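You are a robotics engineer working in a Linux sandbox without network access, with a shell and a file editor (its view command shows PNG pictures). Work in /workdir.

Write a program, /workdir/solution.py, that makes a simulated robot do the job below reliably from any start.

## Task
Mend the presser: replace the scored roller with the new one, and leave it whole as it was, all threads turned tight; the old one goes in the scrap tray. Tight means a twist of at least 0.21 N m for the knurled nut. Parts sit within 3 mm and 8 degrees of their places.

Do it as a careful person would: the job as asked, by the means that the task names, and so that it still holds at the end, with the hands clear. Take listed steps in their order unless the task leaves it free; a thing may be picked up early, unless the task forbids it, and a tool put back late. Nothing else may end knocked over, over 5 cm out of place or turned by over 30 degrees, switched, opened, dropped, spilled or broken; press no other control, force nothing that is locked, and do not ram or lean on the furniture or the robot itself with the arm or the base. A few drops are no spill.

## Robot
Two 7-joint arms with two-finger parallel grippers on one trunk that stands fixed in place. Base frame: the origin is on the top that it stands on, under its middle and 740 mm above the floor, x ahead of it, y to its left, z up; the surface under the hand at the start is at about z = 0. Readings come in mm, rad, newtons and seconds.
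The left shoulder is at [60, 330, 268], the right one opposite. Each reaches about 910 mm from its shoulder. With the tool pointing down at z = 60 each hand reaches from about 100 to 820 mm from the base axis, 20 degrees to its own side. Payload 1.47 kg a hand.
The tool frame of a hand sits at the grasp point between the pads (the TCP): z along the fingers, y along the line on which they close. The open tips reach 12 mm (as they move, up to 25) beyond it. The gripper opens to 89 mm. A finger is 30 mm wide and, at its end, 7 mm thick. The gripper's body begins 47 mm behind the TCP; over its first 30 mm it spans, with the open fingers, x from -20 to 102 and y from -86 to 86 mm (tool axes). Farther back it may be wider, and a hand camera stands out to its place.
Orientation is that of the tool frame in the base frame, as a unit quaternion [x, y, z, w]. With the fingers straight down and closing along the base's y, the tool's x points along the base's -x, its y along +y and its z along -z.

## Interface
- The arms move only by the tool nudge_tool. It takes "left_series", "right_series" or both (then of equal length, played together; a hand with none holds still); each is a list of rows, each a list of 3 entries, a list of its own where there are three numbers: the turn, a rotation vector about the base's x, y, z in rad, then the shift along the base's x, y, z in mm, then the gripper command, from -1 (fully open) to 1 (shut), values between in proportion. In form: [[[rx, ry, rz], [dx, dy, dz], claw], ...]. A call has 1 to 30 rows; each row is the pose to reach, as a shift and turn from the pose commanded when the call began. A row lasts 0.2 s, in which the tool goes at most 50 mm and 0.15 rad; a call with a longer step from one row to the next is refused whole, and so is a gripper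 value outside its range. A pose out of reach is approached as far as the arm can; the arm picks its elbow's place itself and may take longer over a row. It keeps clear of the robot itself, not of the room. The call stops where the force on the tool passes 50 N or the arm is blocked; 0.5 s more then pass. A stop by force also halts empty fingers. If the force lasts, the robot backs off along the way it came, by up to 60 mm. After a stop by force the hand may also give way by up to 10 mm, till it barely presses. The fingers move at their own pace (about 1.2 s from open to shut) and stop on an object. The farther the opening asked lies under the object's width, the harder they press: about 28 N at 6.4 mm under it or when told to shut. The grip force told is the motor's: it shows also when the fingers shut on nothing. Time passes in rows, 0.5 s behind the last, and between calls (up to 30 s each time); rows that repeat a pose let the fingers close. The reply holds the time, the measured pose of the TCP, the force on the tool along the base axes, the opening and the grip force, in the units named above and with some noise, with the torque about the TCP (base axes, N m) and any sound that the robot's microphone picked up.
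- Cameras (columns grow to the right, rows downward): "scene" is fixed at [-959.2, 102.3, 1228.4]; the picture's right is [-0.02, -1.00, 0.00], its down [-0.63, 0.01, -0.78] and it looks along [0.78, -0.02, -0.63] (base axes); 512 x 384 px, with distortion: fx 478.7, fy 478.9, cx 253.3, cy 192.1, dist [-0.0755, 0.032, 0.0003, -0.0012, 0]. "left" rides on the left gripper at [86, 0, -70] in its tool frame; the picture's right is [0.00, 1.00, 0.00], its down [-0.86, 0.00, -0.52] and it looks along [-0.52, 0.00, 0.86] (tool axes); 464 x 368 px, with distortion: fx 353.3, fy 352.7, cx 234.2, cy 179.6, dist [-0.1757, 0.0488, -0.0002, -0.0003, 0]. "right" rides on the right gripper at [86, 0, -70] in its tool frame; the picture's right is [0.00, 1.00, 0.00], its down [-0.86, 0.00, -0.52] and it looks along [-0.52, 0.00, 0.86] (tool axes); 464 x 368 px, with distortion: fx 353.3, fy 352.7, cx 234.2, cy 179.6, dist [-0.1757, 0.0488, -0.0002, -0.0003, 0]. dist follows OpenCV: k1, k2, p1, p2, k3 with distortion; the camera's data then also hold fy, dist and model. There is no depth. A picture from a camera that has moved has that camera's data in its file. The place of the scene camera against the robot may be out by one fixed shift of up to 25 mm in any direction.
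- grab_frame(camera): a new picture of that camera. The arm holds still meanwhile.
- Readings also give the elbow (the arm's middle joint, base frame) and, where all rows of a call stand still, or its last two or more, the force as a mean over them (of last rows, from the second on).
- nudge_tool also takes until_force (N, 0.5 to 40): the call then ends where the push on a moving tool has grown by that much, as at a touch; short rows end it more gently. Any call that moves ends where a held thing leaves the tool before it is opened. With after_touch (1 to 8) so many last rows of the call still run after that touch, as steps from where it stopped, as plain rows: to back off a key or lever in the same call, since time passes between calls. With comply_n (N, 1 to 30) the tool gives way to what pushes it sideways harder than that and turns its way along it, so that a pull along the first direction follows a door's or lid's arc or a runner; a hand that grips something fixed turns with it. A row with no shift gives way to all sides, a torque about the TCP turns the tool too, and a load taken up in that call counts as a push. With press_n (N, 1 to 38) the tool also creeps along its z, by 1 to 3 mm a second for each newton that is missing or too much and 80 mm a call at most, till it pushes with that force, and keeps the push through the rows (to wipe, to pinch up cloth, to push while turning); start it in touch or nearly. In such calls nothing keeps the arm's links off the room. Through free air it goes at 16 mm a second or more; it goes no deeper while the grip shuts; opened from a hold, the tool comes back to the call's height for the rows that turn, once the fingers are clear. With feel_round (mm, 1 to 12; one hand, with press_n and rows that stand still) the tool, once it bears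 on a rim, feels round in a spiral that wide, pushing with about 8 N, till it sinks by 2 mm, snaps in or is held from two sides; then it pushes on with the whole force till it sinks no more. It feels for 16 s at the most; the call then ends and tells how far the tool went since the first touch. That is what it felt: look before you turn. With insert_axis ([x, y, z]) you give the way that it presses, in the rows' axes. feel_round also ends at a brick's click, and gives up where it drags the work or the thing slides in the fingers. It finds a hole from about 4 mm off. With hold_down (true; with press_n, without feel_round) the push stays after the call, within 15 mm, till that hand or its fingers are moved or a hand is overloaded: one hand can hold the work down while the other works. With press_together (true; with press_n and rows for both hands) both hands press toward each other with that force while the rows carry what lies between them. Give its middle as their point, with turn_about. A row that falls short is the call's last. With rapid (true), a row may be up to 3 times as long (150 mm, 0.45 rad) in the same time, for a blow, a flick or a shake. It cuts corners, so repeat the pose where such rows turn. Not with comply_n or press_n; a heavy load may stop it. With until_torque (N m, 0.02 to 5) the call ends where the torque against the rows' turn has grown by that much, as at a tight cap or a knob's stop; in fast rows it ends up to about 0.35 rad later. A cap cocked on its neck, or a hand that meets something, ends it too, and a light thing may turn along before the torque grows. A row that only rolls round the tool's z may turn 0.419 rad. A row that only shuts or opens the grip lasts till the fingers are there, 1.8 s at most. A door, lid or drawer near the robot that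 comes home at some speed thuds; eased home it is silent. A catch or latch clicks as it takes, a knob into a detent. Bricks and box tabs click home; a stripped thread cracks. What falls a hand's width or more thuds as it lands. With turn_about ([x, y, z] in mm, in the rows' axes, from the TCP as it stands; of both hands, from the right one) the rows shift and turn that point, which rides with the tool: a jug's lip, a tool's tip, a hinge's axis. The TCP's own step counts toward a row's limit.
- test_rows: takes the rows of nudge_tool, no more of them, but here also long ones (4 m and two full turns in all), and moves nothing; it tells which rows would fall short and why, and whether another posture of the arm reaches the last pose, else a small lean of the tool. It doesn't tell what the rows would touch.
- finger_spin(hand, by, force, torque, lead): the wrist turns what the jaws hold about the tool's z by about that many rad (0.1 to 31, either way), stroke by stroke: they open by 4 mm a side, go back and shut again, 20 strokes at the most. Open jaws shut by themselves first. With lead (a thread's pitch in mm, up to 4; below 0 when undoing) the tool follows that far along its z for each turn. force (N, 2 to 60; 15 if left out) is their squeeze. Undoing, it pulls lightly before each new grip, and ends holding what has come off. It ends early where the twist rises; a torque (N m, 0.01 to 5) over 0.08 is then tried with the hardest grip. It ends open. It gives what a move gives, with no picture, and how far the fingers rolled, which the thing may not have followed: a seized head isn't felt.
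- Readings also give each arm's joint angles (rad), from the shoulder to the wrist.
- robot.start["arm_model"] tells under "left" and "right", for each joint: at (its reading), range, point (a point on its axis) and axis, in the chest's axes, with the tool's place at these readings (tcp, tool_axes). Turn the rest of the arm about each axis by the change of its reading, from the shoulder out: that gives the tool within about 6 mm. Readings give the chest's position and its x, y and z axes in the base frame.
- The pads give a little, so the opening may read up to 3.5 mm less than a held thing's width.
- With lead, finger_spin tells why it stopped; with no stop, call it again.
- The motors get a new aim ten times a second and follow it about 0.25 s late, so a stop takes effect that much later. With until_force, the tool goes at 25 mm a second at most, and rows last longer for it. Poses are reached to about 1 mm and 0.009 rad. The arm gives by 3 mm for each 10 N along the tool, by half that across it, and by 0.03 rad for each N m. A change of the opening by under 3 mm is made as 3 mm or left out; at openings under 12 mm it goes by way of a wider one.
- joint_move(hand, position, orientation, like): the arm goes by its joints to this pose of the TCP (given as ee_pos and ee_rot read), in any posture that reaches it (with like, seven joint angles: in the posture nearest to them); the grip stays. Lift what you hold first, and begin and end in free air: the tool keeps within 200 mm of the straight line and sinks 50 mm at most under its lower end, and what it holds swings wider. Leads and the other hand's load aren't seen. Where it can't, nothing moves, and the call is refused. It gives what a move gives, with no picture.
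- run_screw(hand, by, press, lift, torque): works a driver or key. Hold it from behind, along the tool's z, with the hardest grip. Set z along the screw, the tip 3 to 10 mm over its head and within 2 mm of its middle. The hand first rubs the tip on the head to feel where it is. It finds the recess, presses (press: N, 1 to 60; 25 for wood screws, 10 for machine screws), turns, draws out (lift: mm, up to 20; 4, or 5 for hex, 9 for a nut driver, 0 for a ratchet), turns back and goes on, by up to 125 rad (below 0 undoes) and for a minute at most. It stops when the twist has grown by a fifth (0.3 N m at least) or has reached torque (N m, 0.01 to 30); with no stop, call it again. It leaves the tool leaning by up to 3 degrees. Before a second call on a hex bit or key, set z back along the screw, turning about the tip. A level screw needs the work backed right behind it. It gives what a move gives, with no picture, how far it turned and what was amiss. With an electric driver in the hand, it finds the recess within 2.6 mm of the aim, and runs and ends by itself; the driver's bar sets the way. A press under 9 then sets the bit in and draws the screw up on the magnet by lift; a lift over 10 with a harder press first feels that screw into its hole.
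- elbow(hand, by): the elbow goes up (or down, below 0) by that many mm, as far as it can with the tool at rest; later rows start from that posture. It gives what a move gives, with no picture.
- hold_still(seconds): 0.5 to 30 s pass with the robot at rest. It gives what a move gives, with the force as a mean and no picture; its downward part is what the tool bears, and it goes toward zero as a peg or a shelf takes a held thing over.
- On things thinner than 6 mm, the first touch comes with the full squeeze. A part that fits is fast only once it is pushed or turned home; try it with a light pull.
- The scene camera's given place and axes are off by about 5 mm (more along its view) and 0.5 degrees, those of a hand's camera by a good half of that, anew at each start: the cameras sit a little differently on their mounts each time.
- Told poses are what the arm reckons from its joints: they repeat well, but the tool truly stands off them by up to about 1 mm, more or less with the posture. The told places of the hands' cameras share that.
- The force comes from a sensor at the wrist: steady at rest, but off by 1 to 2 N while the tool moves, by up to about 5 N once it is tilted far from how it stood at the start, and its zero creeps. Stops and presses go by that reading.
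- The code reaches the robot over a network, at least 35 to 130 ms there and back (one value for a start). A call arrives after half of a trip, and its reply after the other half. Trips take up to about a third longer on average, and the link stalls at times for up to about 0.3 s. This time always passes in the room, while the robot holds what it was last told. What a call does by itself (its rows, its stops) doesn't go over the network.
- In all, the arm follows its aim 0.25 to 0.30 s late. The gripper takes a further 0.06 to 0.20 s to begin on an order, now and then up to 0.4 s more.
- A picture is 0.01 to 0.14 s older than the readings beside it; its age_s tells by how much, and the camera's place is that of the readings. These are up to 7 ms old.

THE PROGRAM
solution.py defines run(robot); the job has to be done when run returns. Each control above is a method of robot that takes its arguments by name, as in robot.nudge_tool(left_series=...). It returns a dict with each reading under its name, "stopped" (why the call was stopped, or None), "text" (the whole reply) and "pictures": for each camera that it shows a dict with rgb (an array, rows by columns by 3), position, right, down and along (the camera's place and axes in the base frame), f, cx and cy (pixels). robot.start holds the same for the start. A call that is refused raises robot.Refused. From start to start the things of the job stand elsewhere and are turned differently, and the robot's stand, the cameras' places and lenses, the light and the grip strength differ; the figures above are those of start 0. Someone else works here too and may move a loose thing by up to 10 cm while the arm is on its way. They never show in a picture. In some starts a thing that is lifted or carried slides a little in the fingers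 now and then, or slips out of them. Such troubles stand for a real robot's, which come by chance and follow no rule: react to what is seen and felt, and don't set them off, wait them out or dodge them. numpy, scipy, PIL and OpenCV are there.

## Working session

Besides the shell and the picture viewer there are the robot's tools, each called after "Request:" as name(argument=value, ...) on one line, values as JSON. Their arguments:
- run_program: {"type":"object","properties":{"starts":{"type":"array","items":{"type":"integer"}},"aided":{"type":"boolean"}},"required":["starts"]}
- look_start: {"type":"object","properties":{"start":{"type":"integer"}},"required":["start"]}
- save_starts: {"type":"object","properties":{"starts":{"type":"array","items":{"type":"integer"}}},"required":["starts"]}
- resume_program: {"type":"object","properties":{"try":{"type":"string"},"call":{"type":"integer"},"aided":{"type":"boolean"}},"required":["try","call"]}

Start 0 reads:
clock: 0.0
left_ee_pos: [396.8, 292.0, 379.3]
left_ee_rot: [0.0, 1.0, 0.0, 0.0]
left_wrist_force: [0.0, 0.0, 0.0]
left_ft_torque: [0.01, 0.0, 0.0]
left_grip_width: 88.8
left_grip_force: 0.1
left_joint angles: [1.169, -0.674, -0.689, 2.018, -0.41, 1.667, -2.587]
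left_elbow: [32.1, 481.8, 521.9]
right_ee_pos: [382.1, -86.5, 440.8]
right_ee_rot: [0.0, 1.0, 0.001, 0.0]
right_wrist_force: [0.1, 0.0, 0.0]
right_ft_torque: [0.0, 0.01, 0.0]
right_grip_width: 88.8
right_grip_force: 0.0
right_joint angles: [0.688, -0.183, -0.033, 1.623, -0.005, 1.702, -2.489]
right_elbow: [60.1, -333.0, 565.9]
chest position: [-0.1, 0.1, 267.9]
chest axes: [[1.0, 0.0, 0.0], [0.0, 1.0, 0.0], [0.0, 0.0, 1.0]]
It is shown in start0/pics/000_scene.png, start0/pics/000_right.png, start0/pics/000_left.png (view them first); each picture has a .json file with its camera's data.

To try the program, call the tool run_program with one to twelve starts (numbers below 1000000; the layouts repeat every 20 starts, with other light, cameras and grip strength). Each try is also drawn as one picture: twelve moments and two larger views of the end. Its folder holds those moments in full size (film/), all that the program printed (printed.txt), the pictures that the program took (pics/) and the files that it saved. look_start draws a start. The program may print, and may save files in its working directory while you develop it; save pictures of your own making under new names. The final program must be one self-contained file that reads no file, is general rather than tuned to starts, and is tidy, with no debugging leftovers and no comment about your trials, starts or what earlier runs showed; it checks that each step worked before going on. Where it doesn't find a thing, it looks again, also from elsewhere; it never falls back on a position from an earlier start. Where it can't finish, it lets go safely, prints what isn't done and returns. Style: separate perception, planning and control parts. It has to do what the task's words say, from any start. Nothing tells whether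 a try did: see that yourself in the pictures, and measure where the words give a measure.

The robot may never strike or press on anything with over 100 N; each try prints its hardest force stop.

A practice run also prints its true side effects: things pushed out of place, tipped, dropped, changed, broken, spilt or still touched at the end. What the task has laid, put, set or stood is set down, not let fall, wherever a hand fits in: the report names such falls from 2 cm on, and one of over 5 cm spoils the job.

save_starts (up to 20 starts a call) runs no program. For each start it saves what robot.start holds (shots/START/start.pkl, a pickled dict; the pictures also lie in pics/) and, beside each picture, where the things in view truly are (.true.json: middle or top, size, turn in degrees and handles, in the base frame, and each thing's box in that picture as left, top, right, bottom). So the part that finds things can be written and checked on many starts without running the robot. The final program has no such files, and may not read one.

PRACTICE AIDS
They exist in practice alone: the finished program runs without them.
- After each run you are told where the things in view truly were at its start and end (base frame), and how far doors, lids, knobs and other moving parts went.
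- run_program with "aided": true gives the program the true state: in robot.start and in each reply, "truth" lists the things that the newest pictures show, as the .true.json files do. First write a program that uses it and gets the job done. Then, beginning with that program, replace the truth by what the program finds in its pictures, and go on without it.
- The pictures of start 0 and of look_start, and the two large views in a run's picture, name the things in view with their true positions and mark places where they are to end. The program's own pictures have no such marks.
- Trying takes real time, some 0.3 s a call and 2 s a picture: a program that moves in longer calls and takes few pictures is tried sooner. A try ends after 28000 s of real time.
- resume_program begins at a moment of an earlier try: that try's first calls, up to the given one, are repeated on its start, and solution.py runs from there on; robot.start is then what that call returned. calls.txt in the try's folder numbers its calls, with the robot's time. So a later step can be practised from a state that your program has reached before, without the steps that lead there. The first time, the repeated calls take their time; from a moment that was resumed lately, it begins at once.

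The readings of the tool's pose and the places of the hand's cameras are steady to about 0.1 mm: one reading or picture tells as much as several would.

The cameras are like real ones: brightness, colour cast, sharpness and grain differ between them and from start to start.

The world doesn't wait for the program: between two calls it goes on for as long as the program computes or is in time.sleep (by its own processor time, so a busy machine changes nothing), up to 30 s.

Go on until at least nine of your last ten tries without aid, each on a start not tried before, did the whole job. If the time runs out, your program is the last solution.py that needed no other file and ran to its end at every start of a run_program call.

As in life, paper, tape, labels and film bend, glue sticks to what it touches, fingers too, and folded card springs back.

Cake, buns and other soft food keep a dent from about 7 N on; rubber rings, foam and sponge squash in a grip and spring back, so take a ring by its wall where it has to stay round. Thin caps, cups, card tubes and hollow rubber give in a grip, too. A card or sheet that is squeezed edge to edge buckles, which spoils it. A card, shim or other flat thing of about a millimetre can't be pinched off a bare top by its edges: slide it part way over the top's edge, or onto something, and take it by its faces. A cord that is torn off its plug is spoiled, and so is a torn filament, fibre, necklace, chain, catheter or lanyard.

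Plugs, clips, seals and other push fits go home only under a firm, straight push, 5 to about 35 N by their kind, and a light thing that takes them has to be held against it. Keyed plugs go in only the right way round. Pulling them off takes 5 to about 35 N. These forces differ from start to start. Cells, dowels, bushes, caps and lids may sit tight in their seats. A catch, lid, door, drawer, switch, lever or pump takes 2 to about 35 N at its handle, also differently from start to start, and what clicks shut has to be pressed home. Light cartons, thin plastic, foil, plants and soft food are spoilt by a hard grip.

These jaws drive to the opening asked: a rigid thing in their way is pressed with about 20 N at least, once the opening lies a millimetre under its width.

```bash
cd /workdir; ls -laR . | head -50; cat start0/pics/*.json
```

```text
.:
total 16
drwxr-xr-x  4 agent agent 4096 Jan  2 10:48 .
drwxr-xr-x 22 root  root  4096 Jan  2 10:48 ..
drwxr-xr-x  2 agent agent 4096 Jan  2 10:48 pics
drwxr-xr-x  3 agent agent 4096 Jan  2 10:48 start0

./pics:
total 8
drwxr-xr-x 2 agent agent 4096 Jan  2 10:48 .
drwxr-xr-x 4 agent agent 4096 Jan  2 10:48 ..

./start0:
total 12
drwxr-xr-x 3 agent agent 4096 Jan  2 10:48 .
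drwxr-xr-x 4 agent agent 4096 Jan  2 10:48 ..
drwxr-xr-x 2 agent agent 4096 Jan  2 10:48 pics

./start0/pics:
total 716
drwxr-xr-x 2 agent agent   4096 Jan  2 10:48 .
drwxr-xr-x 3 agent agent   4096 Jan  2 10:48 ..
-rw-r--r-- 1 agent agent    270 Jan  1  1970 000_left.json
-rw-r--r-- 1 agent agent 213361 Jan  1  1970 000_left.png
-rw-r--r-- 1 agent agent    271 Jan  1  1970 000_right.json
-rw-r--r-- 1 agent agent 208048 Jan  1  1970 000_right.png
-rw-r--r-- 1 agent agent    276 Jan  1  1970 000_scene.json
-rw-r--r-- 1 agent agent 283416 Jan  1  1970 000_scene.png
{"position": [310.6, 291.9, 449.4], "right": [0.0007, 1.0, 0.0004], "down": [0.8556, -0.0009, 0.5177], "along": [0.5177, -0.0, -0.8556], "f": 353.3, "cx": 234.2, "cy": 179.6, "fy": 352.7, "dist": [-0.1757, 0.0488, -0.0002, -0.0003, 0], "model": "radial", "age_s": 0.028}{"position": [295.2, -86.5, 510.8], "right": [0.0007, 1.0, 0.002], "down": [0.8556, -0.0017, 0.5177], "along": [0.5177, 0.0014, -0.8556], "f": 353.3, "cx": 234.2, "cy": 179.6, "fy": 352.7, "dist": [-0.1757, 0.0488, -0.0002, -0.0003, 0], "model": "radial", "age_s": 0.044}{"position": [-959.2, 102.3, 1228.4], "right": [-0.0214, -0.9998, 0.0], "down": [-0.6272, 0.0134, -0.7787], "along": [0.7785, -0.0167, -0.6274], "f": 478.7, "cx": 253.3, "cy": 192.1, "fy": 478.9, "dist": [-0.0755, 0.032, 0.0003, -0.0012, 0], "model": "radial", "age_s": 0.038}
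```

View /workdir/start0/pics/000_scene.png

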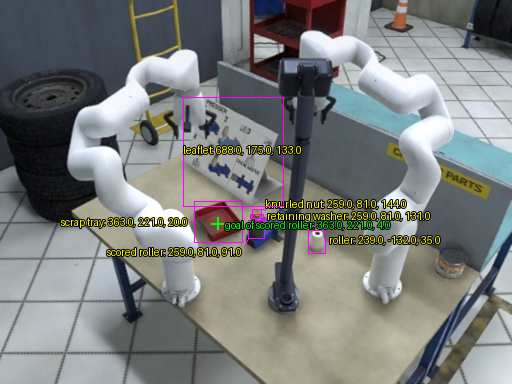

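View /workdir/start0/pics/000_right.png

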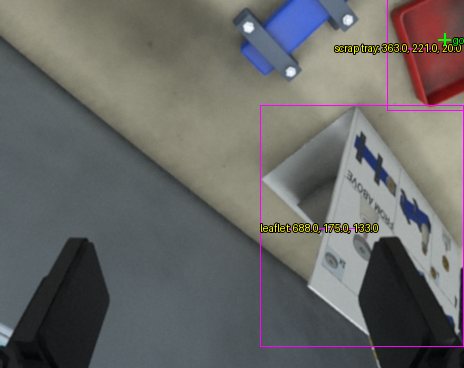

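View /workdir/start0/pics/000_left.png

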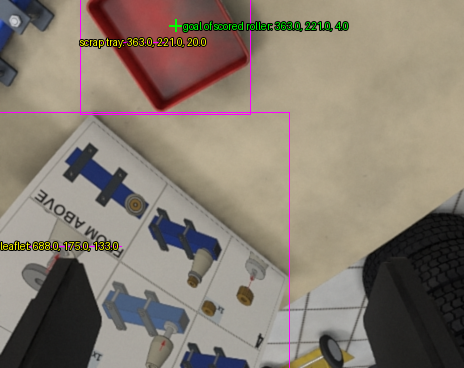

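Request:
save_starts(starts=[0,1,2,3,4,5,6,7,8,9,10,11,12,13,14,15,16,17,18,19])

```text
shots/0: start.pkl, pics/000_scene.true.json, pics/000_right.true.json, pics/000_left.true.json
shots/1: start.pkl, pics/000_scene.true.json, pics/000_right.true.json, pics/000_left.true.json
shots/2: start.pkl, pics/000_scene.true.json, pics/000_right.true.json, pics/000_left.true.json
shots/3: start.pkl, pics/000_scene.true.json, pics/000_right.true.json, pics/000_left.true.json
shots/4: start.pkl, pics/000_scene.true.json, pics/000_right.true.json, pics/000_left.true.json
shots/5: start.pkl, pics/000_scene.true.json, pics/000_right.true.json, pics/000_left.true.json
shots/6: start.pkl, pics/000_scene.true.json, pics/000_right.true.json, pics/000_left.true.json
shots/7: start.pkl, pics/000_scene.true.json, pics/000_right.true.json, pics/000_left.true.json
shots/8: start.pkl, pics/000_scene.true.json, pics/000_right.true.json, pics/000_left.true.json
shots/9: start.pkl, pics/000_scene.true.json, pics/000_right.true.json, pics/000_left.true.json
shots/10: start.pkl, pics/000_scene.true.json, pics/000_right.true.json, pics/000_left.true.json
shots/11: start.pkl, pics/000_scene.true.json, pics/000_right.true.json, pics/000_left.true.json
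shots/12: start.pkl, pics/000_scene.true.json, pics/000_right.true.json, pics/000_left.true.json
shots/13: start.pkl, pics/000_scene.true.json, pics/000_right.true.json, pics/000_left.true.json
shots/14: start.pkl, pics/000_scene.true.json, pics/000_right.true.json, pics/000_left.true.json
shots/15: start.pkl, pics/000_scene.true.json, pics/000_right.true.json, pics/000_left.true.json
shots/16: start.pkl, pics/000_scene.true.json, pics/000_right.true.json, pics/000_left.true.json
shots/17: start.pkl, pics/000_scene.true.json, pics/000_right.true.json, pics/000_left.true.json
shots/18: start.pkl, pics/000_scene.true.json, pics/000_right.true.json, pics/000_left.true.json
shots/19: start.pkl, pics/000_scene.true.json, pics/000_right.true.json, pics/000_left.true.json
```

```bash
cd /workdir; ls -R shots | head -40; for f in shots/0/pics/*.true.json; do echo $f; cat $f; echo; done; python3 -c "import cv2, scipy, numpy, sys; print(cv2.__version__, scipy.__version__, numpy.__version__, sys.version)"; nproc; free -g
```

```text
shots:
0
1
10
11
12
13
14
15
16
17
18
19
2
3
4
5
6
7
8
9

shots/0:
pics
start.pkl

shots/0/pics:
000_left.json
000_left.png
000_left.true.json
000_right.json
000_right.png
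000_right.true.json
000_scene.json
000_scene.png
000_scene.true.json

shots/1:
pics
start.pkl
shots/0/pics/000_left.true.json
{"time_s": 0.0, "things": [{"name": "roller", "centre": [239.0, -132.0, 35.0], "size": [58.0, 58.0, 70.0], "yaw": 88.0, "tilt": 0, "foot_top_z": [0.0, 70.0]}, {"name": "retaining washer", "centre": [259.0, 81.0, 131.0], "size": [44.0, 44.0, 8.0], "yaw": -135.0, "tilt": 0, "foot_top_z": [127.0, 135.0]}, {"name": "knurled nut", "centre": [259.0, 81.0, 144.0], "size": [32.0, 30.0, 18.0], "yaw": -135.0, "tilt": 0, "foot_top_z": [135.0, 153.0]}, {"name": "scored roller", "centre": [259.0, 81.0, 91.0], "size": [58.0, 58.0, 70.0], "yaw": -135.0, "tilt": 0, "foot_top_z": [56.0, 126.0]}, {"name": "scrap", "top": [363.0, 221.0, 4.0], "size": [144.0, 124.0], "yaw": -151.0}, {"name": "scrap tray", "centre": [363.0, 221.0, 20.0], "size": [150.0, 130.0, 40.0], "yaw": -151.0, "tilt": 0, "foot_top_z": [0.0, 40.0], "box": [80, -24, 250, 114]}, {"name": "leaflet", "centre": [688.0, 175.0, 133.0], "size": [420.0, 193.0, 265.0], "yaw": -137.0, "tilt": 0, "foot_top_z": [0.0, 265.0], "box": [-11, 112, 289, 383]}]}
shots/0/pics/000_right.true.json
{"time_s": 0.0, "things": [{"name": "roller", "centre": [239.0, -132.0, 35.0], "size": [58.0, 58.0, 70.0], "yaw": 88.0, "tilt": 0, "foot_top_z": [0.0, 70.0]}, {"name": "retaining washer", "centre": [259.0, 81.0, 131.0], "size": [44.0, 44.0, 8.0], "yaw": -135.0, "tilt": 0, "foot_top_z": [127.0, 135.0]}, {"name": "knurled nut", "centre": [259.0, 81.0, 144.0], "size": [32.0, 30.0, 18.0], "yaw": -135.0, "tilt": 0, "foot_top_z": [135.0, 153.0]}, {"name": "scored roller", "centre": [259.0, 81.0, 91.0], "size": [58.0, 58.0, 70.0], "yaw": -135.0, "tilt": 0, "foot_top_z": [56.0, 126.0]}, {"name": "scrap", "top": [363.0, 221.0, 4.0], "size":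 [144.0, 124.0], "yaw": -151.0}, {"name": "scrap tray", "centre": [363.0, 221.0, 20.0], "size": [150.0, 130.0, 40.0], "yaw": -151.0, "tilt": 0, "foot_top_z": [0.0, 40.0], "box": [387, -18, 479, 110]}, {"name": "leaflet", "centre": [688.0, 175.0, 133.0], "size": [420.0, 193.0, 265.0], "yaw": -137.0, "tilt": 0, "foot_top_z": [0.0, 265.0], "box": [260, 105, 463, 346]}]}
shots/0/pics/000_scene.true.json
{"time_s": 0.0, "things": [{"name": "roller", "centre": [239.0, -132.0, 35.0], "size": [58.0, 58.0, 70.0], "yaw": 88.0, "tilt": 0, "foot_top_z": [0.0, 70.0], "box": [308, 230, 325, 253]}, {"name": "retaining washer", "centre": [259.0, 81.0, 131.0], "size": [44.0, 44.0, 8.0], "yaw": -135.0, "tilt": 0, "foot_top_z": [127.0, 135.0], "box": [250, 214, 263, 222]}, {"name": "knurled nut", "centre": [259.0, 81.0, 144.0], "size": [32.0, 30.0, 18.0], "yaw": -135.0, "tilt": 0, "foot_top_z": [135.0, 153.0], "box": [252, 209, 261, 218]}, {"name": "scored roller", "centre": [259.0, 81.0, 91.0], "size": [58.0, 58.0, 70.0], "yaw": -135.0, "tilt": 0, "foot_top_z": [56.0, 126.0], "box": [248, 220, 264, 238]}, {"name": "scrap", "top": [363.0, 221.0, 4.0], "size": [144.0, 124.0], "yaw": -151.0}, {"name": "scrap tray", "centre": [363.0, 221.0, 20.0], "size": [150.0, 130.0, 40.0], "yaw": -151.0, "tilt": 0, "foot_top_z": [0.0, 40.0], "box": [194, 201, 242, 242]}, {"name": "leaflet", "centre": [688.0, 175.0, 133.0], "size": [420.0, 193.0, 265.0], "yaw": -137.0, "tilt": 0, "foot_top_z": [0.0, 265.0], "box": [183, 97, 283, 206]}]}
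4.12.0 1.16.1 2.3.5 3.13.15 (main, Aug  5 2026, 12:25:43) [GCC 15.3.0]
2
               total        used        free      shared  buff/cache   available
Mem:               3           0           3           0           0           3
Swap:              0           0           0
```

```bash
cd /workdir; cat > t1.py <<'E'
import pickle, json, numpy as np, cv2
for s in range(20):
    t=json.load(open(f'shots/{s}/pics/000_scene.true.json'))
    st=pickle.load(open(f'shots/{s}/start.pkl','rb'))
    print(s, st['left_ee_pos'], st['right_ee_pos'], st['pictures']['scene']['position'], st['chest position'])
    for th in t['things']:
        print('    ',th['name'], th.get('centre',th.get('top')), th['size'], th['yaw'])
st=pickle.load(open(f'shots/0/start.pkl','rb'))
for k,v in st.items():
    if k=='pictures':
        for c,p in v.items(): print(c,{a:(b if a!='rgb' else b.shape) for a,b in p.items()})
    else: print(k,v)
ims=[cv2.imread(f'shots/{s}/pics/000_scene.png') for s in range(20)]
for k in range(0,20,6):
    g=ims[k:k+6]
    while len(g)<6: g.append(np.zeros_like(ims[0]))
    cv2.imwrite(f'pics/scene_{k}.png',np.vstack([np.hstack(g[:3]),np.hstack(g[3:])]))
E
python3 t1.py
```

```text
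0 [396.8, 292.0, 379.3] [382.1, -86.5, 440.8] [-959.2  102.3 1228.4] [-0.1, 0.1, 267.9]
     roller [239.0, -132.0, 35.0] [58.0, 58.0, 70.0] 88.0
     retaining washer [259.0, 81.0, 131.0] [44.0, 44.0, 8.0] -135.0
     knurled nut [259.0, 81.0, 144.0] [32.0, 30.0, 18.0] -135.0
     scored roller [259.0, 81.0, 91.0] [58.0, 58.0, 70.0] -135.0
     scrap [363.0, 221.0, 4.0] [144.0, 124.0] -151.0
     scrap tray [363.0, 221.0, 20.0] [150.0, 130.0, 40.0] -151.0
     leaflet [688.0, 175.0, 133.0] [420.0, 193.0, 265.0] -137.0
1 [356.1, 162.9, 346.6] [368.7, -131.4, 430.9] [-91.    2.8 757.4] [-0.0, -0.1, 267.7]
     roller [116.0, -169.0, 35.0] [58.0, 58.0, 70.0] -19.0
     retaining washer [188.0, 10.0, 131.0] [44.0, 44.0, 8.0] -135.0
     knurled nut [188.0, 10.0, 144.0] [32.0, 30.0, 18.0] -135.0
     scored roller [188.0, 10.0, 91.0] [58.0, 58.0, 70.0] -135.0
     scrap [309.0, 215.0, 4.0] [144.0, 124.0] -119.0
     leaflet [521.0, 99.0, 133.0] [420.0, 193.0, 265.0] -136.0
     scrap tray [309.0, 215.0, 20.0] [150.0, 130.0, 40.0] -119.0
2 [361.9, 149.8, 359.0] [352.5, -172.3, 435.0] [-1494.5   622.1  1212.9] [-0.1, -0.1, 268.1]
     roller [147.0, -152.0, 35.0] [58.0, 58.0, 70.0] 127.0
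     retaining washer [188.0, 10.0, 131.0] [44.0, 44.0, 8.0] -135.0
     knurled nut [188.0, 10.0, 144.0] [32.0, 30.0, 18.0] -135.0
     scored roller [188.0, 10.0, 91.0] [58.0, 58.0, 70.0] -135.0
     scrap [214.0, 188.0, 4.0] [144.0, 124.0] -149.0
     leaflet [555.0, 41.0, 133.0] [420.0, 193.0, 265.0] -146.0
     scrap tray [214.0, 188.0, 20.0] [150.0, 130.0, 40.0] -149.0
3 [333.7, 204.7, 391.1] [375.7, -111.0, 337.6] [-97.2  -3.3 753.4] [-0.0, -0.0, 267.9]
     roller [39.0, -100.0, 35.0] [58.0, 58.0, 70.0] 76.0
     retaining washer [188.0, 10.0, 131.0] [44.0, 44.0, 8.0] -135.0
     knurled nut [188.0, 10.0, 144.0] [32.0, 30.0, 18.0] -135.0
     scored roller [188.0, 10.0, 91.0] [58.0, 58.0, 70.0] -135.0
     scrap [249.0, 219.0, 4.0] [144.0, 124.0] -143.0
     scrap tray [249.0, 219.0, 20.0] [150.0, 130.0, 40.0] -143.0
     leaflet [589.0, 151.0, 133.0] [420.0, 193.0, 265.0] -155.0
4 [326.1, 216.4, 430.7] [382.7, -82.8, 340.7] [-1736.3  -230.6  1346.7] [0.0, -0.0, 268.1]
     roller [190.0, -135.0, 35.0] [58.0, 58.0, 70.0] 150.0
     retaining washer [259.0, 81.0, 131.0] [44.0, 44.0, 8.0] -135.0
     knurled nut [259.0, 81.0, 144.0] [32.0, 30.0, 18.0] -135.0
     scored roller [259.0, 81.0, 91.0] [58.0, 58.0, 70.0] -135.0
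     scrap [394.0, 298.0, 4.0] [144.0, 124.0] -114.0
     scrap tray [394.0, 298.0, 20.0] [150.0, 130.0, 40.0] -114.0
5 [336.0, 201.7, 384.0] [381.2, -89.1, 347.1] [-943.1   57.4  856.3] [0.1, 0.0, 268.2]
     roller [205.0, 115.0, 35.0] [58.0, 58.0, 70.0] 179.0
     retaining washer [188.0, 10.0, 131.0] [44.0, 44.0, 8.0] -135.0
     knurled nut [188.0, 10.0, 144.0] [32.0, 30.0, 18.0] -135.0
     scored roller [188.0, 10.0, 91.0] [58.0, 58.0, 70.0] -135.0
     scrap [403.0, 191.0, 4.0] [144.0, 124.0] -136.0
     scrap tray [403.0, 191.0, 20.0] [150.0, 130.0, 40.0] -136.0
     leaflet [632.0, 78.0, 133.0] [420.0, 193.0, 265.0] -129.0
6 [372.6, 120.4, 349.7] [354.9, -166.0, 436.5] [-1059.    250.9  1416.4] [-0.2, 0.0, 268.0]
     roller [103.0, -132.0, 35.0] [58.0, 58.0, 70.0] -146.0
     retaining washer [188.0, 10.0, 131.0] [44.0, 44.0, 8.0] -135.0
     knurled nut [188.0, 10.0, 144.0] [32.0, 30.0, 18.0] -135.0
     scored roller [188.0, 10.0, 91.0] [58.0, 58.0, 70.0] -135.0
     scrap [323.0, 117.0, 4.0] [144.0, 124.0] -166.0
     leaflet [574.0, 40.0, 133.0] [420.0, 193.0, 265.0] -135.0
     scrap tray [323.0, 117.0, 20.0] [150.0, 130.0, 40.0] -166.0
7 [360.9, 152.2, 332.1] [331.9, -207.1, 426.9] [-1154.8  -359.6   976.6] [-0.0, -0.0, 267.9]
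     roller [58.0, -144.0, 35.0] [58.0, 58.0, 70.0] 129.0
     retaining washer [188.0, 10.0, 131.0] [44.0, 44.0, 8.0] -135.0
     knurled nut [188.0, 10.0, 144.0] [32.0, 30.0, 18.0] -135.0
     scored roller [188.0, 10.0, 91.0] [58.0, 58.0, 70.0] -135.0
     scrap [354.0, 105.0, 4.0] [144.0, 124.0] -95.0
     scrap tray [354.0, 105.0, 20.0] [150.0, 130.0, 40.0] -95.0
     leaflet [642.0, 58.0, 133.0] [420.0, 193.0, 265.0] -135.0
8 [360.1, 155.8, 398.0] [359.7, -154.1, 377.5] [-1230.6   376.5  1177.9] [-0.0, -0.0, 267.9]
     roller [93.0, -66.0, 35.0] [58.0, 58.0, 70.0] 67.0
     retaining washer [188.0, 10.0, 131.0] [44.0, 44.0, 8.0] -135.0
     knurled nut [188.0, 10.0, 144.0] [32.0, 30.0, 18.0] -135.0
     scored roller [188.0, 10.0, 91.0] [58.0, 58.0, 70.0] -135.0
     scrap [410.0, 145.0, 4.0] [144.0, 124.0] -110.0
     scrap tray [410.0, 145.0, 20.0] [150.0, 130.0, 40.0] -110.0
     leaflet [624.0, 33.0, 133.0] [420.0, 193.0, 265.0] -141.0
9 [324.3, 220.2, 429.7] [365.8, -140.2, 403.2] [-1219.7   193.    951.4] [-0.1, 0.1, 268.0]
     roller [237.0, -166.0, 35.0] [58.0, 58.0, 70.0] -167.0
     retaining washer [259.0, 81.0, 131.0] [44.0, 44.0, 8.0] -135.0
     knurled nut [259.0, 81.0, 144.0] [32.0, 30.0, 18.0] -135.0
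     scored roller [259.0, 81.0, 91.0] [58.0, 58.0, 70.0] -135.0
     scrap [443.0, 185.0, 4.0] [144.0, 124.0] -121.0
     scrap tray [443.0, 185.0, 20.0] [150.0, 130.0, 40.0] -121.0
10 [359.1, 154.9, 407.6] [352.4, -170.8, 407.3] [-1072.6    62.8   809.3] [0.1, -0.2, 268.1]
     roller [109.0, -88.0, 35.0] [58.0, 58.0, 70.0] -164.0
     retaining washer [188.0, 10.0, 131.0] [44.0, 44.0, 8.0] -135.0
     knurled nut [188.0, 10.0, 144.0] [32.0, 30.0, 18.0] -135.0
     scored roller [188.0, 10.0, 91.0] [58.0, 58.0, 70.0] -135.0
     scrap [267.0, 135.0, 4.0] [144.0, 124.0] -139.0
     leaflet [556.0, 86.0, 133.0] [420.0, 193.0, 265.0] -142.0
     scrap tray [267.0, 135.0, 20.0] [150.0, 130.0, 40.0] -139.0
11 [368.8, 278.6, 334.9] [385.5, -68.4, 359.9] [-1819.2   380.3   820.7] [-0.1, 0.0, 268.1]
     roller [266.0, -132.0, 35.0] [58.0, 58.0, 70.0] 55.0
     retaining washer [259.0, 81.0, 131.0] [44.0, 44.0, 8.0] -135.0
     knurled nut [259.0, 81.0, 144.0] [32.0, 30.0, 18.0] -135.0
     scored roller [259.0, 81.0, 91.0] [58.0, 58.0, 70.0] -135.0
     scrap tray [268.0, 251.0, 20.0] [150.0, 130.0, 40.0] -109.0
     leaflet [660.0, 101.0, 133.0] [420.0, 193.0, 265.0] -144.0
12 [314.3, 338.9, 401.8] [317.2, 47.7, 369.6] [-96.2  38.3 761.3] [0.1, -0.1, 268.1]
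     roller [177.0, -65.0, 35.0] [58.0, 58.0, 70.0] 35.0
     retaining washer [176.0, 190.0, 131.0] [44.0, 44.0, 8.0] -90.0
     knurled nut [176.0, 190.0, 144.0] [32.0, 30.0, 18.0] -90.0
     scored roller [176.0, 190.0, 91.0] [58.0, 58.0, 70.0] -90.0
     scrap [256.0, 486.0, 4.0] [144.0, 124.0] -65.0
     leaflet [486.0, 501.0, 133.0] [420.0, 193.0, 265.0] -89.0
     scrap tray [256.0, 486.0, 20.0] [150.0, 130.0, 40.0] -65.0
13 [425.1, 472.0, 423.0] [462.7, 3.1, 347.4] [-408.7 -203.6  853.8] [0.1, 0.0, 268.1]
     roller [151.0, 34.0, 35.0] [58.0, 58.0, 70.0] -78.0
     retaining washer [330.0, 151.0, 131.0] [44.0, 44.0, 8.0] -135.0
     knurled nut [330.0, 151.0, 144.0] [32.0, 30.0, 18.0] -135.0
     scored roller [330.0, 151.0, 91.0] [58.0, 58.0, 70.0] -135.0
     scrap [433.0, 312.0, 4.0] [144.0, 124.0] -102.0
     scrap tray [433.0, 312.0, 20.0] [150.0, 130.0, 40.0] -102.0
     leaflet [744.0, 223.0, 133.0] [420.0, 193.0, 265.0] -123.0
14 [361.6, 150.0, 365.2] [369.2, -130.2, 439.6] [-1591.1   360.   1532.6] [-0.2, 0.0, 268.0]
     roller [172.0, -142.0, 35.0] [58.0, 58.0, 70.0] 137.0
     retaining washer [188.0, 10.0, 131.0] [44.0, 44.0, 8.0] -135.0
     knurled nut [188.0, 10.0, 144.0] [32.0, 30.0, 18.0] -135.0
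     scored roller [188.0, 10.0, 91.0] [58.0, 58.0, 70.0] -135.0
     scrap [390.0, 130.0, 4.0] [144.0, 124.0] -149.0
     scrap tray [390.0, 130.0, 20.0] [150.0, 130.0, 40.0] -149.0
     leaflet [640.0, 78.0, 133.0] [420.0, 193.0, 265.0] -140.0
15 [421.9, 467.8, 399.6] [319.0, 27.7, 389.9] [-94.8  34.1 760.7] [0.0, -0.0, 268.0]
     roller [116.0, 19.0, 35.0] [58.0, 58.0, 70.0] -136.0
     retaining washer [330.0, 151.0, 131.0] [44.0, 44.0, 8.0] -135.0
     knurled nut [330.0, 151.0, 144.0] [32.0, 30.0, 18.0] -135.0
     scored roller [330.0, 151.0, 91.0] [58.0, 58.0, 70.0] -135.0
     scrap [418.0, 287.0, 4.0] [144.0, 124.0] -111.0
     scrap tray [418.0, 287.0, 20.0] [150.0, 130.0, 40.0] -111.0
16 [353.4, 169.4, 410.1] [362.5, -148.2, 390.2] [-1387.6   371.9   892.1] [0.1, 0.0, 267.9]
     roller [102.0, -128.0, 35.0] [58.0, 58.0, 70.0] 28.0
     retaining washer [188.0, 10.0, 131.0] [44.0, 44.0, 8.0] -135.0
     knurled nut [188.0, 10.0, 144.0] [32.0, 30.0, 18.0] -135.0
     scored roller [188.0, 10.0, 91.0] [58.0, 58.0, 70.0] -135.0
     scrap [306.0, 146.0, 4.0] [144.0, 124.0] -166.0
     scrap tray [306.0, 146.0, 20.0] [150.0, 130.0, 40.0] -166.0
     leaflet [633.0, 60.0, 133.0] [420.0, 193.0, 265.0] -134.0
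17 [348.1, 179.7, 347.1] [499.2, -81.2, 357.8] [-79.8   1.  766.2] [-0.0, 0.1, 267.9]
     roller [267.0, -168.0, 35.0] [58.0, 58.0, 70.0] -23.0
     retaining washer [259.0, 81.0, 131.0] [44.0, 44.0, 8.0] -135.0
     knurled nut [259.0, 81.0, 144.0] [32.0, 30.0, 18.0] -135.0
     scored roller [259.0, 81.0, 91.0] [58.0, 58.0, 70.0] -135.0
     scrap [400.0, 238.0, 4.0] [144.0, 124.0] -166.0
     scrap tray [400.0, 238.0, 20.0] [150.0, 130.0, 40.0] -166.0
     leaflet [696.0, 160.0, 133.0] [420.0, 193.0, 265.0] -140.0
18 [369.9, 126.5, 409.1] [344.2, -187.5, 395.8] [-1898.1  -727.4  1570.5] [-0.2, -0.2, 268.0]
     roller [155.0, -149.0, 35.0] [58.0, 58.0, 70.0] -160.0
     knurled nut [188.0, 10.0, 144.0] [32.0, 30.0, 18.0] -135.0
     scored roller [188.0, 10.0, 91.0] [58.0, 58.0, 70.0] -135.0
     scrap [293.0, 179.0, 4.0] [144.0, 124.0] -140.0
     leaflet [568.0, 13.0, 133.0] [420.0, 193.0, 265.0] -125.0
     scrap tray [293.0, 179.0, 20.0] [150.0, 130.0, 40.0] -140.0
19 [399.1, 494.4, 335.8] [462.2, 30.8, 333.7] [-577.1 -745.4  989.9] [-0.0, -0.1, 268.0]
     roller [179.0, -3.0, 35.0] [58.0, 58.0, 70.0] -157.0
     retaining washer [176.0, 140.0, 131.0] [44.0, 44.0, 8.0] -90.0
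     knurled nut [176.0, 140.0, 144.0] [32.0, 30.0, 18.0] -90.0
     scored roller [176.0, 140.0, 91.0] [58.0, 58.0, 70.0] -90.0
     scrap [259.0, 400.0, 4.0] [144.0, 124.0] -104.0
     leaflet [488.0, 408.0, 133.0] [420.0, 193.0, 265.0] -91.0
     scrap tray [259.0, 400.0, 20.0] [150.0, 130.0, 40.0] -104.0
stopped None
text clock: 0.0
left_ee_pos: [396.8, 292.0, 379.3]
left_ee_rot: [0.0, 1.0, 0.0, 0.0]
left_wrist_force: [0.0, 0.0, 0.0]
left_ft_torque: [0.01, 0.0, 0.0]
left_grip_width: 88.8
left_grip_force: 0.1
left_joint angles: [1.169, -0.674, -0.689, 2.018, -0.41, 1.667, -2.587]
left_elbow: [32.1, 481.8, 521.9]
right_ee_pos: [382.1, -86.5, 440.8]
right_ee_rot: [0.0, 1.0, 0.001, 0.0]
right_wrist_force: [0.1, 0.0, 0.0]
right_ft_torque: [0.0, 0.01, 0.0]
right_grip_width: 88.8
right_grip_force: 0.0
right_joint angles: [0.688, -0.183, -0.033, 1.623, -0.005, 1.702, -2.489]
right_elbow: [60.1, -333.0, 565.9]
chest position: [-0.1, 0.1, 267.9]
chest axes: [[1.0, 0.0, 0.0], [0.0, 1.0, 0.0], [0.0, 0.0, 1.0]]
clock 0.0
left_ee_pos [396.8, 292.0, 379.3]
left_ee_rot [0.0, 1.0, 0.0, 0.0]
left_wrist_force [0.0, 0.0, 0.0]
left_ft_torque [0.01, 0.0, 0.0]
left_grip_width 88.8
left_grip_force 0.1
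left_joint angles [1.169, -0.674, -0.689, 2.018, -0.41, 1.667, -2.587]
left_elbow [32.1, 481.8, 521.9]
right_ee_pos [382.1, -86.5, 440.8]
right_ee_rot [0.0, 1.0, 0.001, 0.0]
right_wrist_force [0.1, 0.0, 0.0]
right_ft_torque [0.0, 0.01, 0.0]
right_grip_width 88.8
right_grip_force 0.0
right_joint angles [0.688, -0.183, -0.033, 1.623, -0.005, 1.702, -2.489]
right_elbow [60.1, -333.0, 565.9]
chest position [-0.1, 0.1, 267.9]
chest axes [[1.0, 0.0, 0.0], [0.0, 1.0, 0.0], [0.0, 0.0, 1.0]]
scene {'position': array([-959.2,  102.3, 1228.4]), 'right': array([-0.0214, -0.9998,  0.    ]), 'down': array([-0.6272,  0.0134, -0.7787]), 'along': array([ 0.7785, -0.0167, -0.6274]), 'f': 478.7, 'cx': 253.3, 'cy': 192.1, 'fy': 478.9, 'dist': array([-0.0755,  0.032 ,  0.0003, -0.0012,  0.    ]), 'model': 'radial', 'age_s': 0.038, 'rgb': (384, 512, 3)}
right {'position': array([295.2, -86.5, 510.8]), 'right': array([7.e-04, 1.e+00, 2.e-03]), 'down': array([ 0.8556, -0.0017,  0.5177]), 'along': array([ 0.5177,  0.0014, -0.8556]), 'f': 353.3, 'cx': 234.2, 'cy': 179.6, 'fy': 352.7, 'dist': array([-0.1757,  0.0488, -0.0002, -0.0003,  0.    ]), 'model': 'radial', 'age_s': 0.044, 'rgb': (368, 464, 3)}
left {'position': array([310.6, 291.9, 449.4]), 'right': array([7.e-04, 1.e+00, 4.e-04]), 'down': array([ 0.8556, -0.0009,  0.5177]), 'along': array([ 0.5177, -0.    , -0.8556]), 'f': 353.3, 'cx': 234.2, 'cy': 179.6, 'fy': 352.7, 'dist': array([-0.1757,  0.0488, -0.0002, -0.0003,  0.    ]), 'model': 'radial', 'age_s': 0.028, 'rgb': (368, 464, 3)}
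arm_model {'left': {'at': [1.16955, -0.673, -0.68923, 2.01708, -0.40963, 1.66644, -2.5864], 'range': [[-3.05433, 3.05433], [-2.02458, 2.05949], [-3.05433, 3.05433], [-0.05236, 3.15905], [-3.05433, 3.05433], [-1.65806, 3.10669], [-3.05433, 3.05433]], 'point': [[60.0, 330.0, 0.0], [60.0, 330.0, 0.0], [-11.3, 498.1, 229.1], [31.8, 482.0, 254.4], [331.9, 332.1, 358.2], [331.9, 332.1, 358.2], [396.6, 292.0, 261.2]], 'axis': [[0.0, 0.0, -1.0], [0.9206, 0.3906, 0.0], [0.2435, -0.5738, -0.782], [0.5162, 0.7592, -0.3964], [-0.8458, 0.5248, -0.0964], [0.5272, 0.8497, 0.0001], [-0.0008, 0.0004, 1.0]], 'slides': [False, False, False, False, False, False, False], 'tcp': [396.7, 291.9, 111.4], 'tool_axes': [[-1.0, 0.0002, -0.0008], [0.0002, 1.0, -0.0004], [0.0008, -0.0004, -1.0]]}, 'right': {'at': [0.68696, -0.18343, -0.03403, 1.62246, -0.00541, 1.70135, -2.48832], 'range': [[-3.05433, 3.05433], [-2.02458, 2.05949], [-3.05433, 3.05433], [-0.05236, 3.15905], [-3.05433, 3.05433], [-1.65806, 3.10669], [-3.05433, 3.05433]], 'point': [[60.0, -330.0, 0.0], [60.0, -330.0, 0.0], [18.7, -363.9, 288.1], [59.7, -332.6, 297.7], [321.6, -132.9, 419.5], [321.6, -132.9, 419.5], [382.0, -86.6, 322.6]], 'axis': [[0.0, 0.0, 1.0], [-0.6342, 0.7731, 0.0], [-0.1411, -0.1157, 0.9832], [-0.6081, 0.7939, 0.0062], [0.7875, 0.6022, 0.1313], [-0.6075, 0.7943, 0.0008], [0.0005, 0.0013, -1.0]], 'slides': [False, False, False, False, False, False, False], 'tcp': [382.1, -86.4, 172.8], 'tool_axes': [[-1.0, 0.0003, -0.0005], [0.0003, 1.0, 0.0013], [0.0005, 0.0013, -1.0]]}}
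```

View /workdir/pics/scene_0.png

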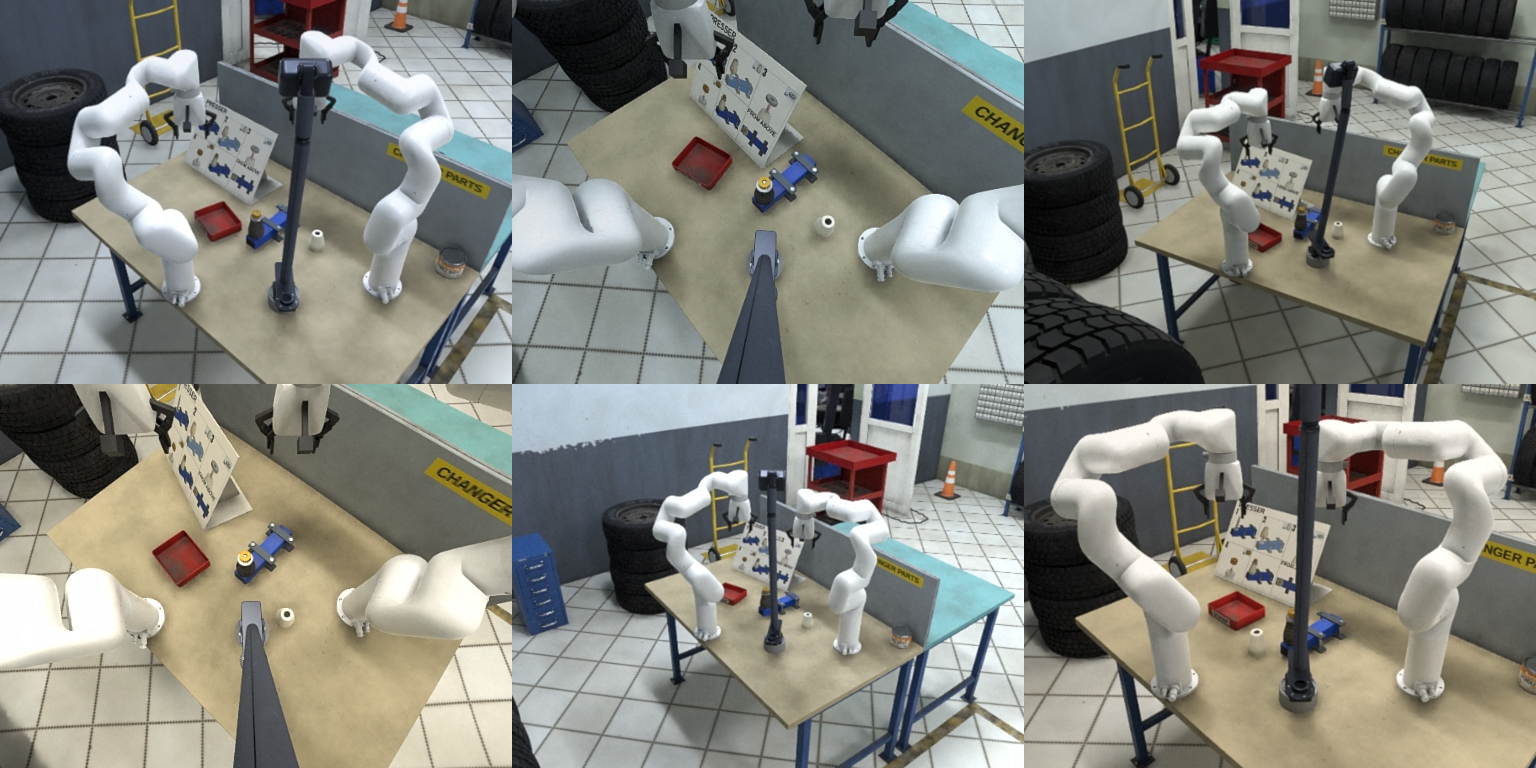

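View /workdir/pics/scene_6.png

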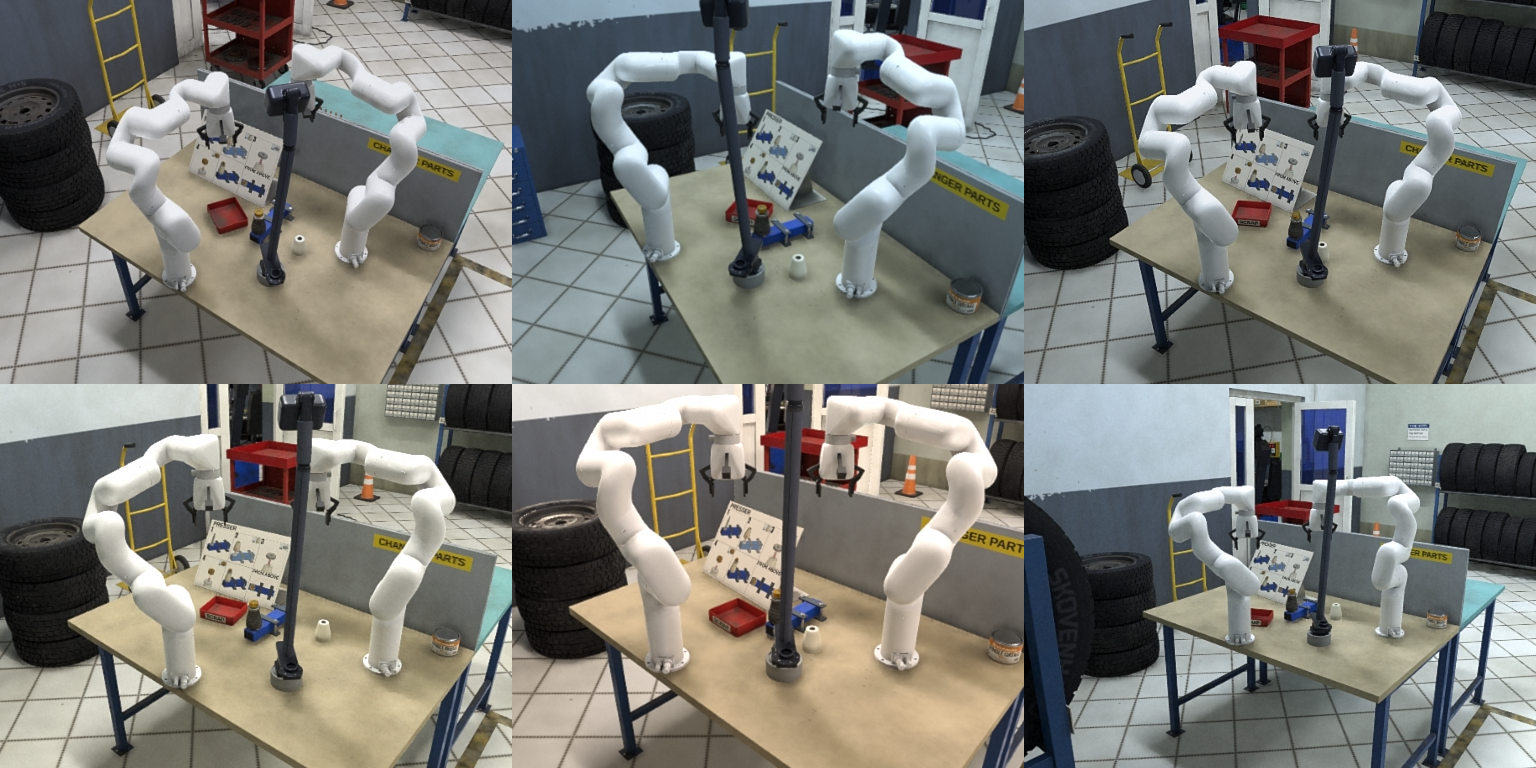

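View /workdir/pics/scene_12.png

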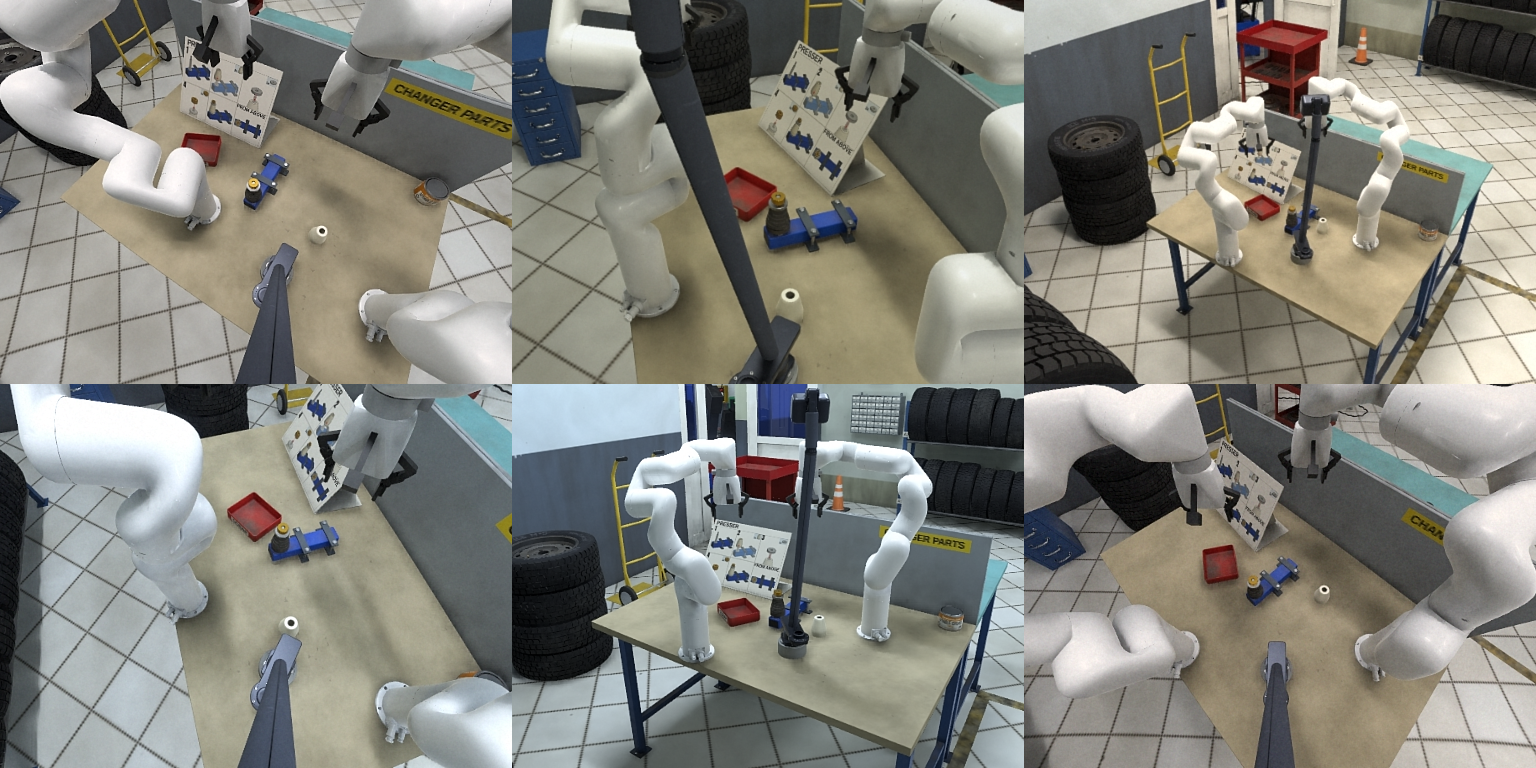

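```bash
cd /workdir; cat > lib0.py <<'E'
import numpy as np, cv2
from scipy.spatial.transform import Rotation as Rot
class Arm:
    def __init__(s, robot, side, st):
        s.r=robot; s.side=side
        s.p=np.array(st[side+'_ee_pos'],float); s.R=Rot.from_quat(st[side+'_ee_rot']); s.claw=-1; s.last=st
    def go(s,p,R=None,claw=None,speed=40,**kw):
        p=np.array(p,float); R=s.R if R is None else R
        if claw is not None: s.claw=claw
        d=p-s.p; rv=(R*s.R.inv()).as_rotvec()
        n=int(max(1,np.ceil(np.linalg.norm(d)/speed),np.ceil(np.linalg.norm(rv)/0.14)))
        k=0
        while k<n:
            m=min(30,n-k)
            rows=[[list(rv*(i+1)/n),list(d*(i+1)/n),s.claw] for i in range(m)]
            o=s.r.nudge_tool(**{s.side+'_series':rows},**kw); k+=m
            if o['stopped']: print('STOP',o['stopped']); break
        s.p=p; s.R=R; s.last=o
        print(s.side,'go',np.round(p,1),'->',o[s.side+'_ee_pos'],o[s.side+'_joint angles'],o['clock'],list(o['pictures']))
        return o
def down(yaw,tilt=0):
    return Rot.from_euler('z',yaw,degrees=True)*Rot.from_euler('y',-tilt,degrees=True)*Rot.from_quat([0,1,0,0])
E
cat lib0.py > solution.py; cat >> solution.py <<'E'
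def run(robot):
    st=robot.start
    L=Arm(robot,'left',st); Rr=Arm(robot,'right',st)
    o=L.go([396,292,380]); print(o['text'])
    o=Rr.go([330,-250,400]);
    L.go([470,260,330],down(-47,20)); o=robot.grab_frame(camera='left'); print(o['text'])
    L.go([500,320,290],down(-47,30)); robot.grab_frame(camera='left')
    L.go([430,280,290],down(-47,30)); robot.grab_frame(camera='left')
    L.go([330,150,330],down(-45,0)); robot.grab_frame(camera='left')
    L.go([259,81,300],down(-45,0)); robot.grab_frame(camera='left')
    L.go([259,81,220],down(-45,0)); robot.grab_frame(camera='left')
    L.go([259,81,180],down(-45,0)); robot.grab_frame(camera='left')
    L.go([300,250,380],down(-45,0))
    Rr.go([239,-132,200]); robot.grab_frame(camera='right')
    Rr.go([239,-132,110]); robot.grab_frame(camera='right')
E
```

```text
(no output)
```

Request:
run_program(starts=[0], aided=true)

```text
start 0: the program ran to its end; ended at 19 s after 21 calls; force stops 0; side effects: none; picture: runs/002_start0/film.png
truly, at the start (base frame, mm): roller middle [239.0, -132.0, 35.0], turned 88.0 degrees; retaining washer middle [259.0, 81.0, 131.0], turned -135.0 degrees; knurled nut middle [259.0, 81.0, 144.0], turned -135.0 degrees; scored roller middle [259.0, 81.0, 91.0], turned -135.0 degrees; scrap top [363.0, 221.0, 4.0], turned -151.0 degrees; scrap tray middle [363.0, 221.0, 20.0], turned -151.0 degrees; leaflet middle [688.0, 175.0, 133.0], turned -137.0 degrees
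truly, at the end (base frame, mm): roller middle [239.0, -132.0, 35.0], turned 88.0 degrees; retaining washer middle [259.0, 81.0, 131.0], turned -135.0 degrees; knurled nut middle [259.0, 81.0, 144.0], turned -135.0 degrees; scored roller middle [259.0, 81.0, 91.0], turned -135.0 degrees; scrap top [363.0, 221.0, 4.0], turned -151.0 degrees; scrap tray middle [363.0, 221.0, 20.0], turned -151.0 degrees
left go [396. 292. 380.] -> [395.9, 291.9, 380.4] [1.168, -0.675, -0.686, 2.016, -0.408, 1.67, -2.585] 0.8 []
clock: 0.8
left_ee_pos: [395.9, 291.9, 380.4]
left_ee_rot: [0.0, 1.0, 0.0, 0.001]
left_wrist_force: [-0.1, 0.0, 0.0]
left_ft_torque: [0.0, -0.02, 0.0]
left_grip_width: 88.8
left_grip_force: 0.1
left_joint angles: [1.168, -0.675, -0.686, 2.016, -0.408, 1.67, -2.585]
left_elbow: [31.0, 481.9, 522.1]
right_ee_pos: [382.1, -86.5, 440.7]
right_ee_rot: [0.0, 1.0, 0.001, 0.0]
right_wrist_force: [0.0, 0.0, 0.0]
right_ft_torque: [0.0, 0.01, 0.0]
right_grip_width: 88.8
right_grip_force: 0.1
right_joint angles: [0.688, -0.183, -0.033, 1.623, -0.005, 1.702, -2.489]
right_elbow: [60.1, -333.0, 565.9]
left joints allow a turn about the tool's z of: [1.396, -6.283]
chest position: [-0.1, 0.1, 267.9]
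chest axes: [[1.0, 0.0, 0.0], [0.0, 1.0, 0.0], [0.0, 0.0, 1.0]]
right go [ 330. -250.  400.] -> [330.9, -249.1, 400.8] [0.597, -0.634, -0.188, 2.089, -0.112, 1.676, -2.709] 3.2 []
left go [470. 260. 330.] -> [469.7, 260.1, 330.0] [1.658, -1.225, -0.929, 2.176, -0.925, 1.494, -3.058] 5.3 []
taken
left go [500. 320. 290.] -> [500.0, 320.1, 289.1] [1.901, -1.95, -0.763, 2.243, -1.426, 1.899, -3.063] 6.4 []
left go [430. 280. 290.] -> [429.8, 280.2, 289.6] [1.707, -1.84, -0.81, 2.464, -1.239, 1.733, -2.932] 7.9 []
left go [330. 150. 330.] -> [329.6, 149.9, 330.5] [2.14, -1.164, -0.808, 2.15, -0.775, 1.892, -2.478] 9.7 []
left go [259.  81. 300.] -> [258.5, 81.1, 299.9] [2.26, -1.066, -0.831, 2.271, -0.709, 1.714, -2.274] 11.2 []
left go [259.  81. 220.] -> [258.7, 81.3, 219.6] [2.227, -1.131, -0.972, 2.464, -0.841, 1.56, -2.244] 12.3 []
left go [259.  81. 180.] -> [258.4, 80.6, 179.8] [2.22, -1.141, -1.068, 2.539, -0.925, 1.477, -2.229] 13.2 []
left go [300. 250. 380.] -> [299.3, 249.7, 379.4] [1.923, -1.265, -0.583, 2.135, -0.656, 2.108, -2.578] 15.3 []
right go [ 239. -132.  200.] -> [239.7, -131.4, 200.1] [0.737, -0.71, 0.091, 2.724, 0.063, 1.127, -2.363] 17.4 []
right go [ 239. -132.  110.] -> [238.9, -131.2, 111.1] [0.731, -0.539, 0.12, 2.897, 0.089, 0.784, -2.37] 18.7 []
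```

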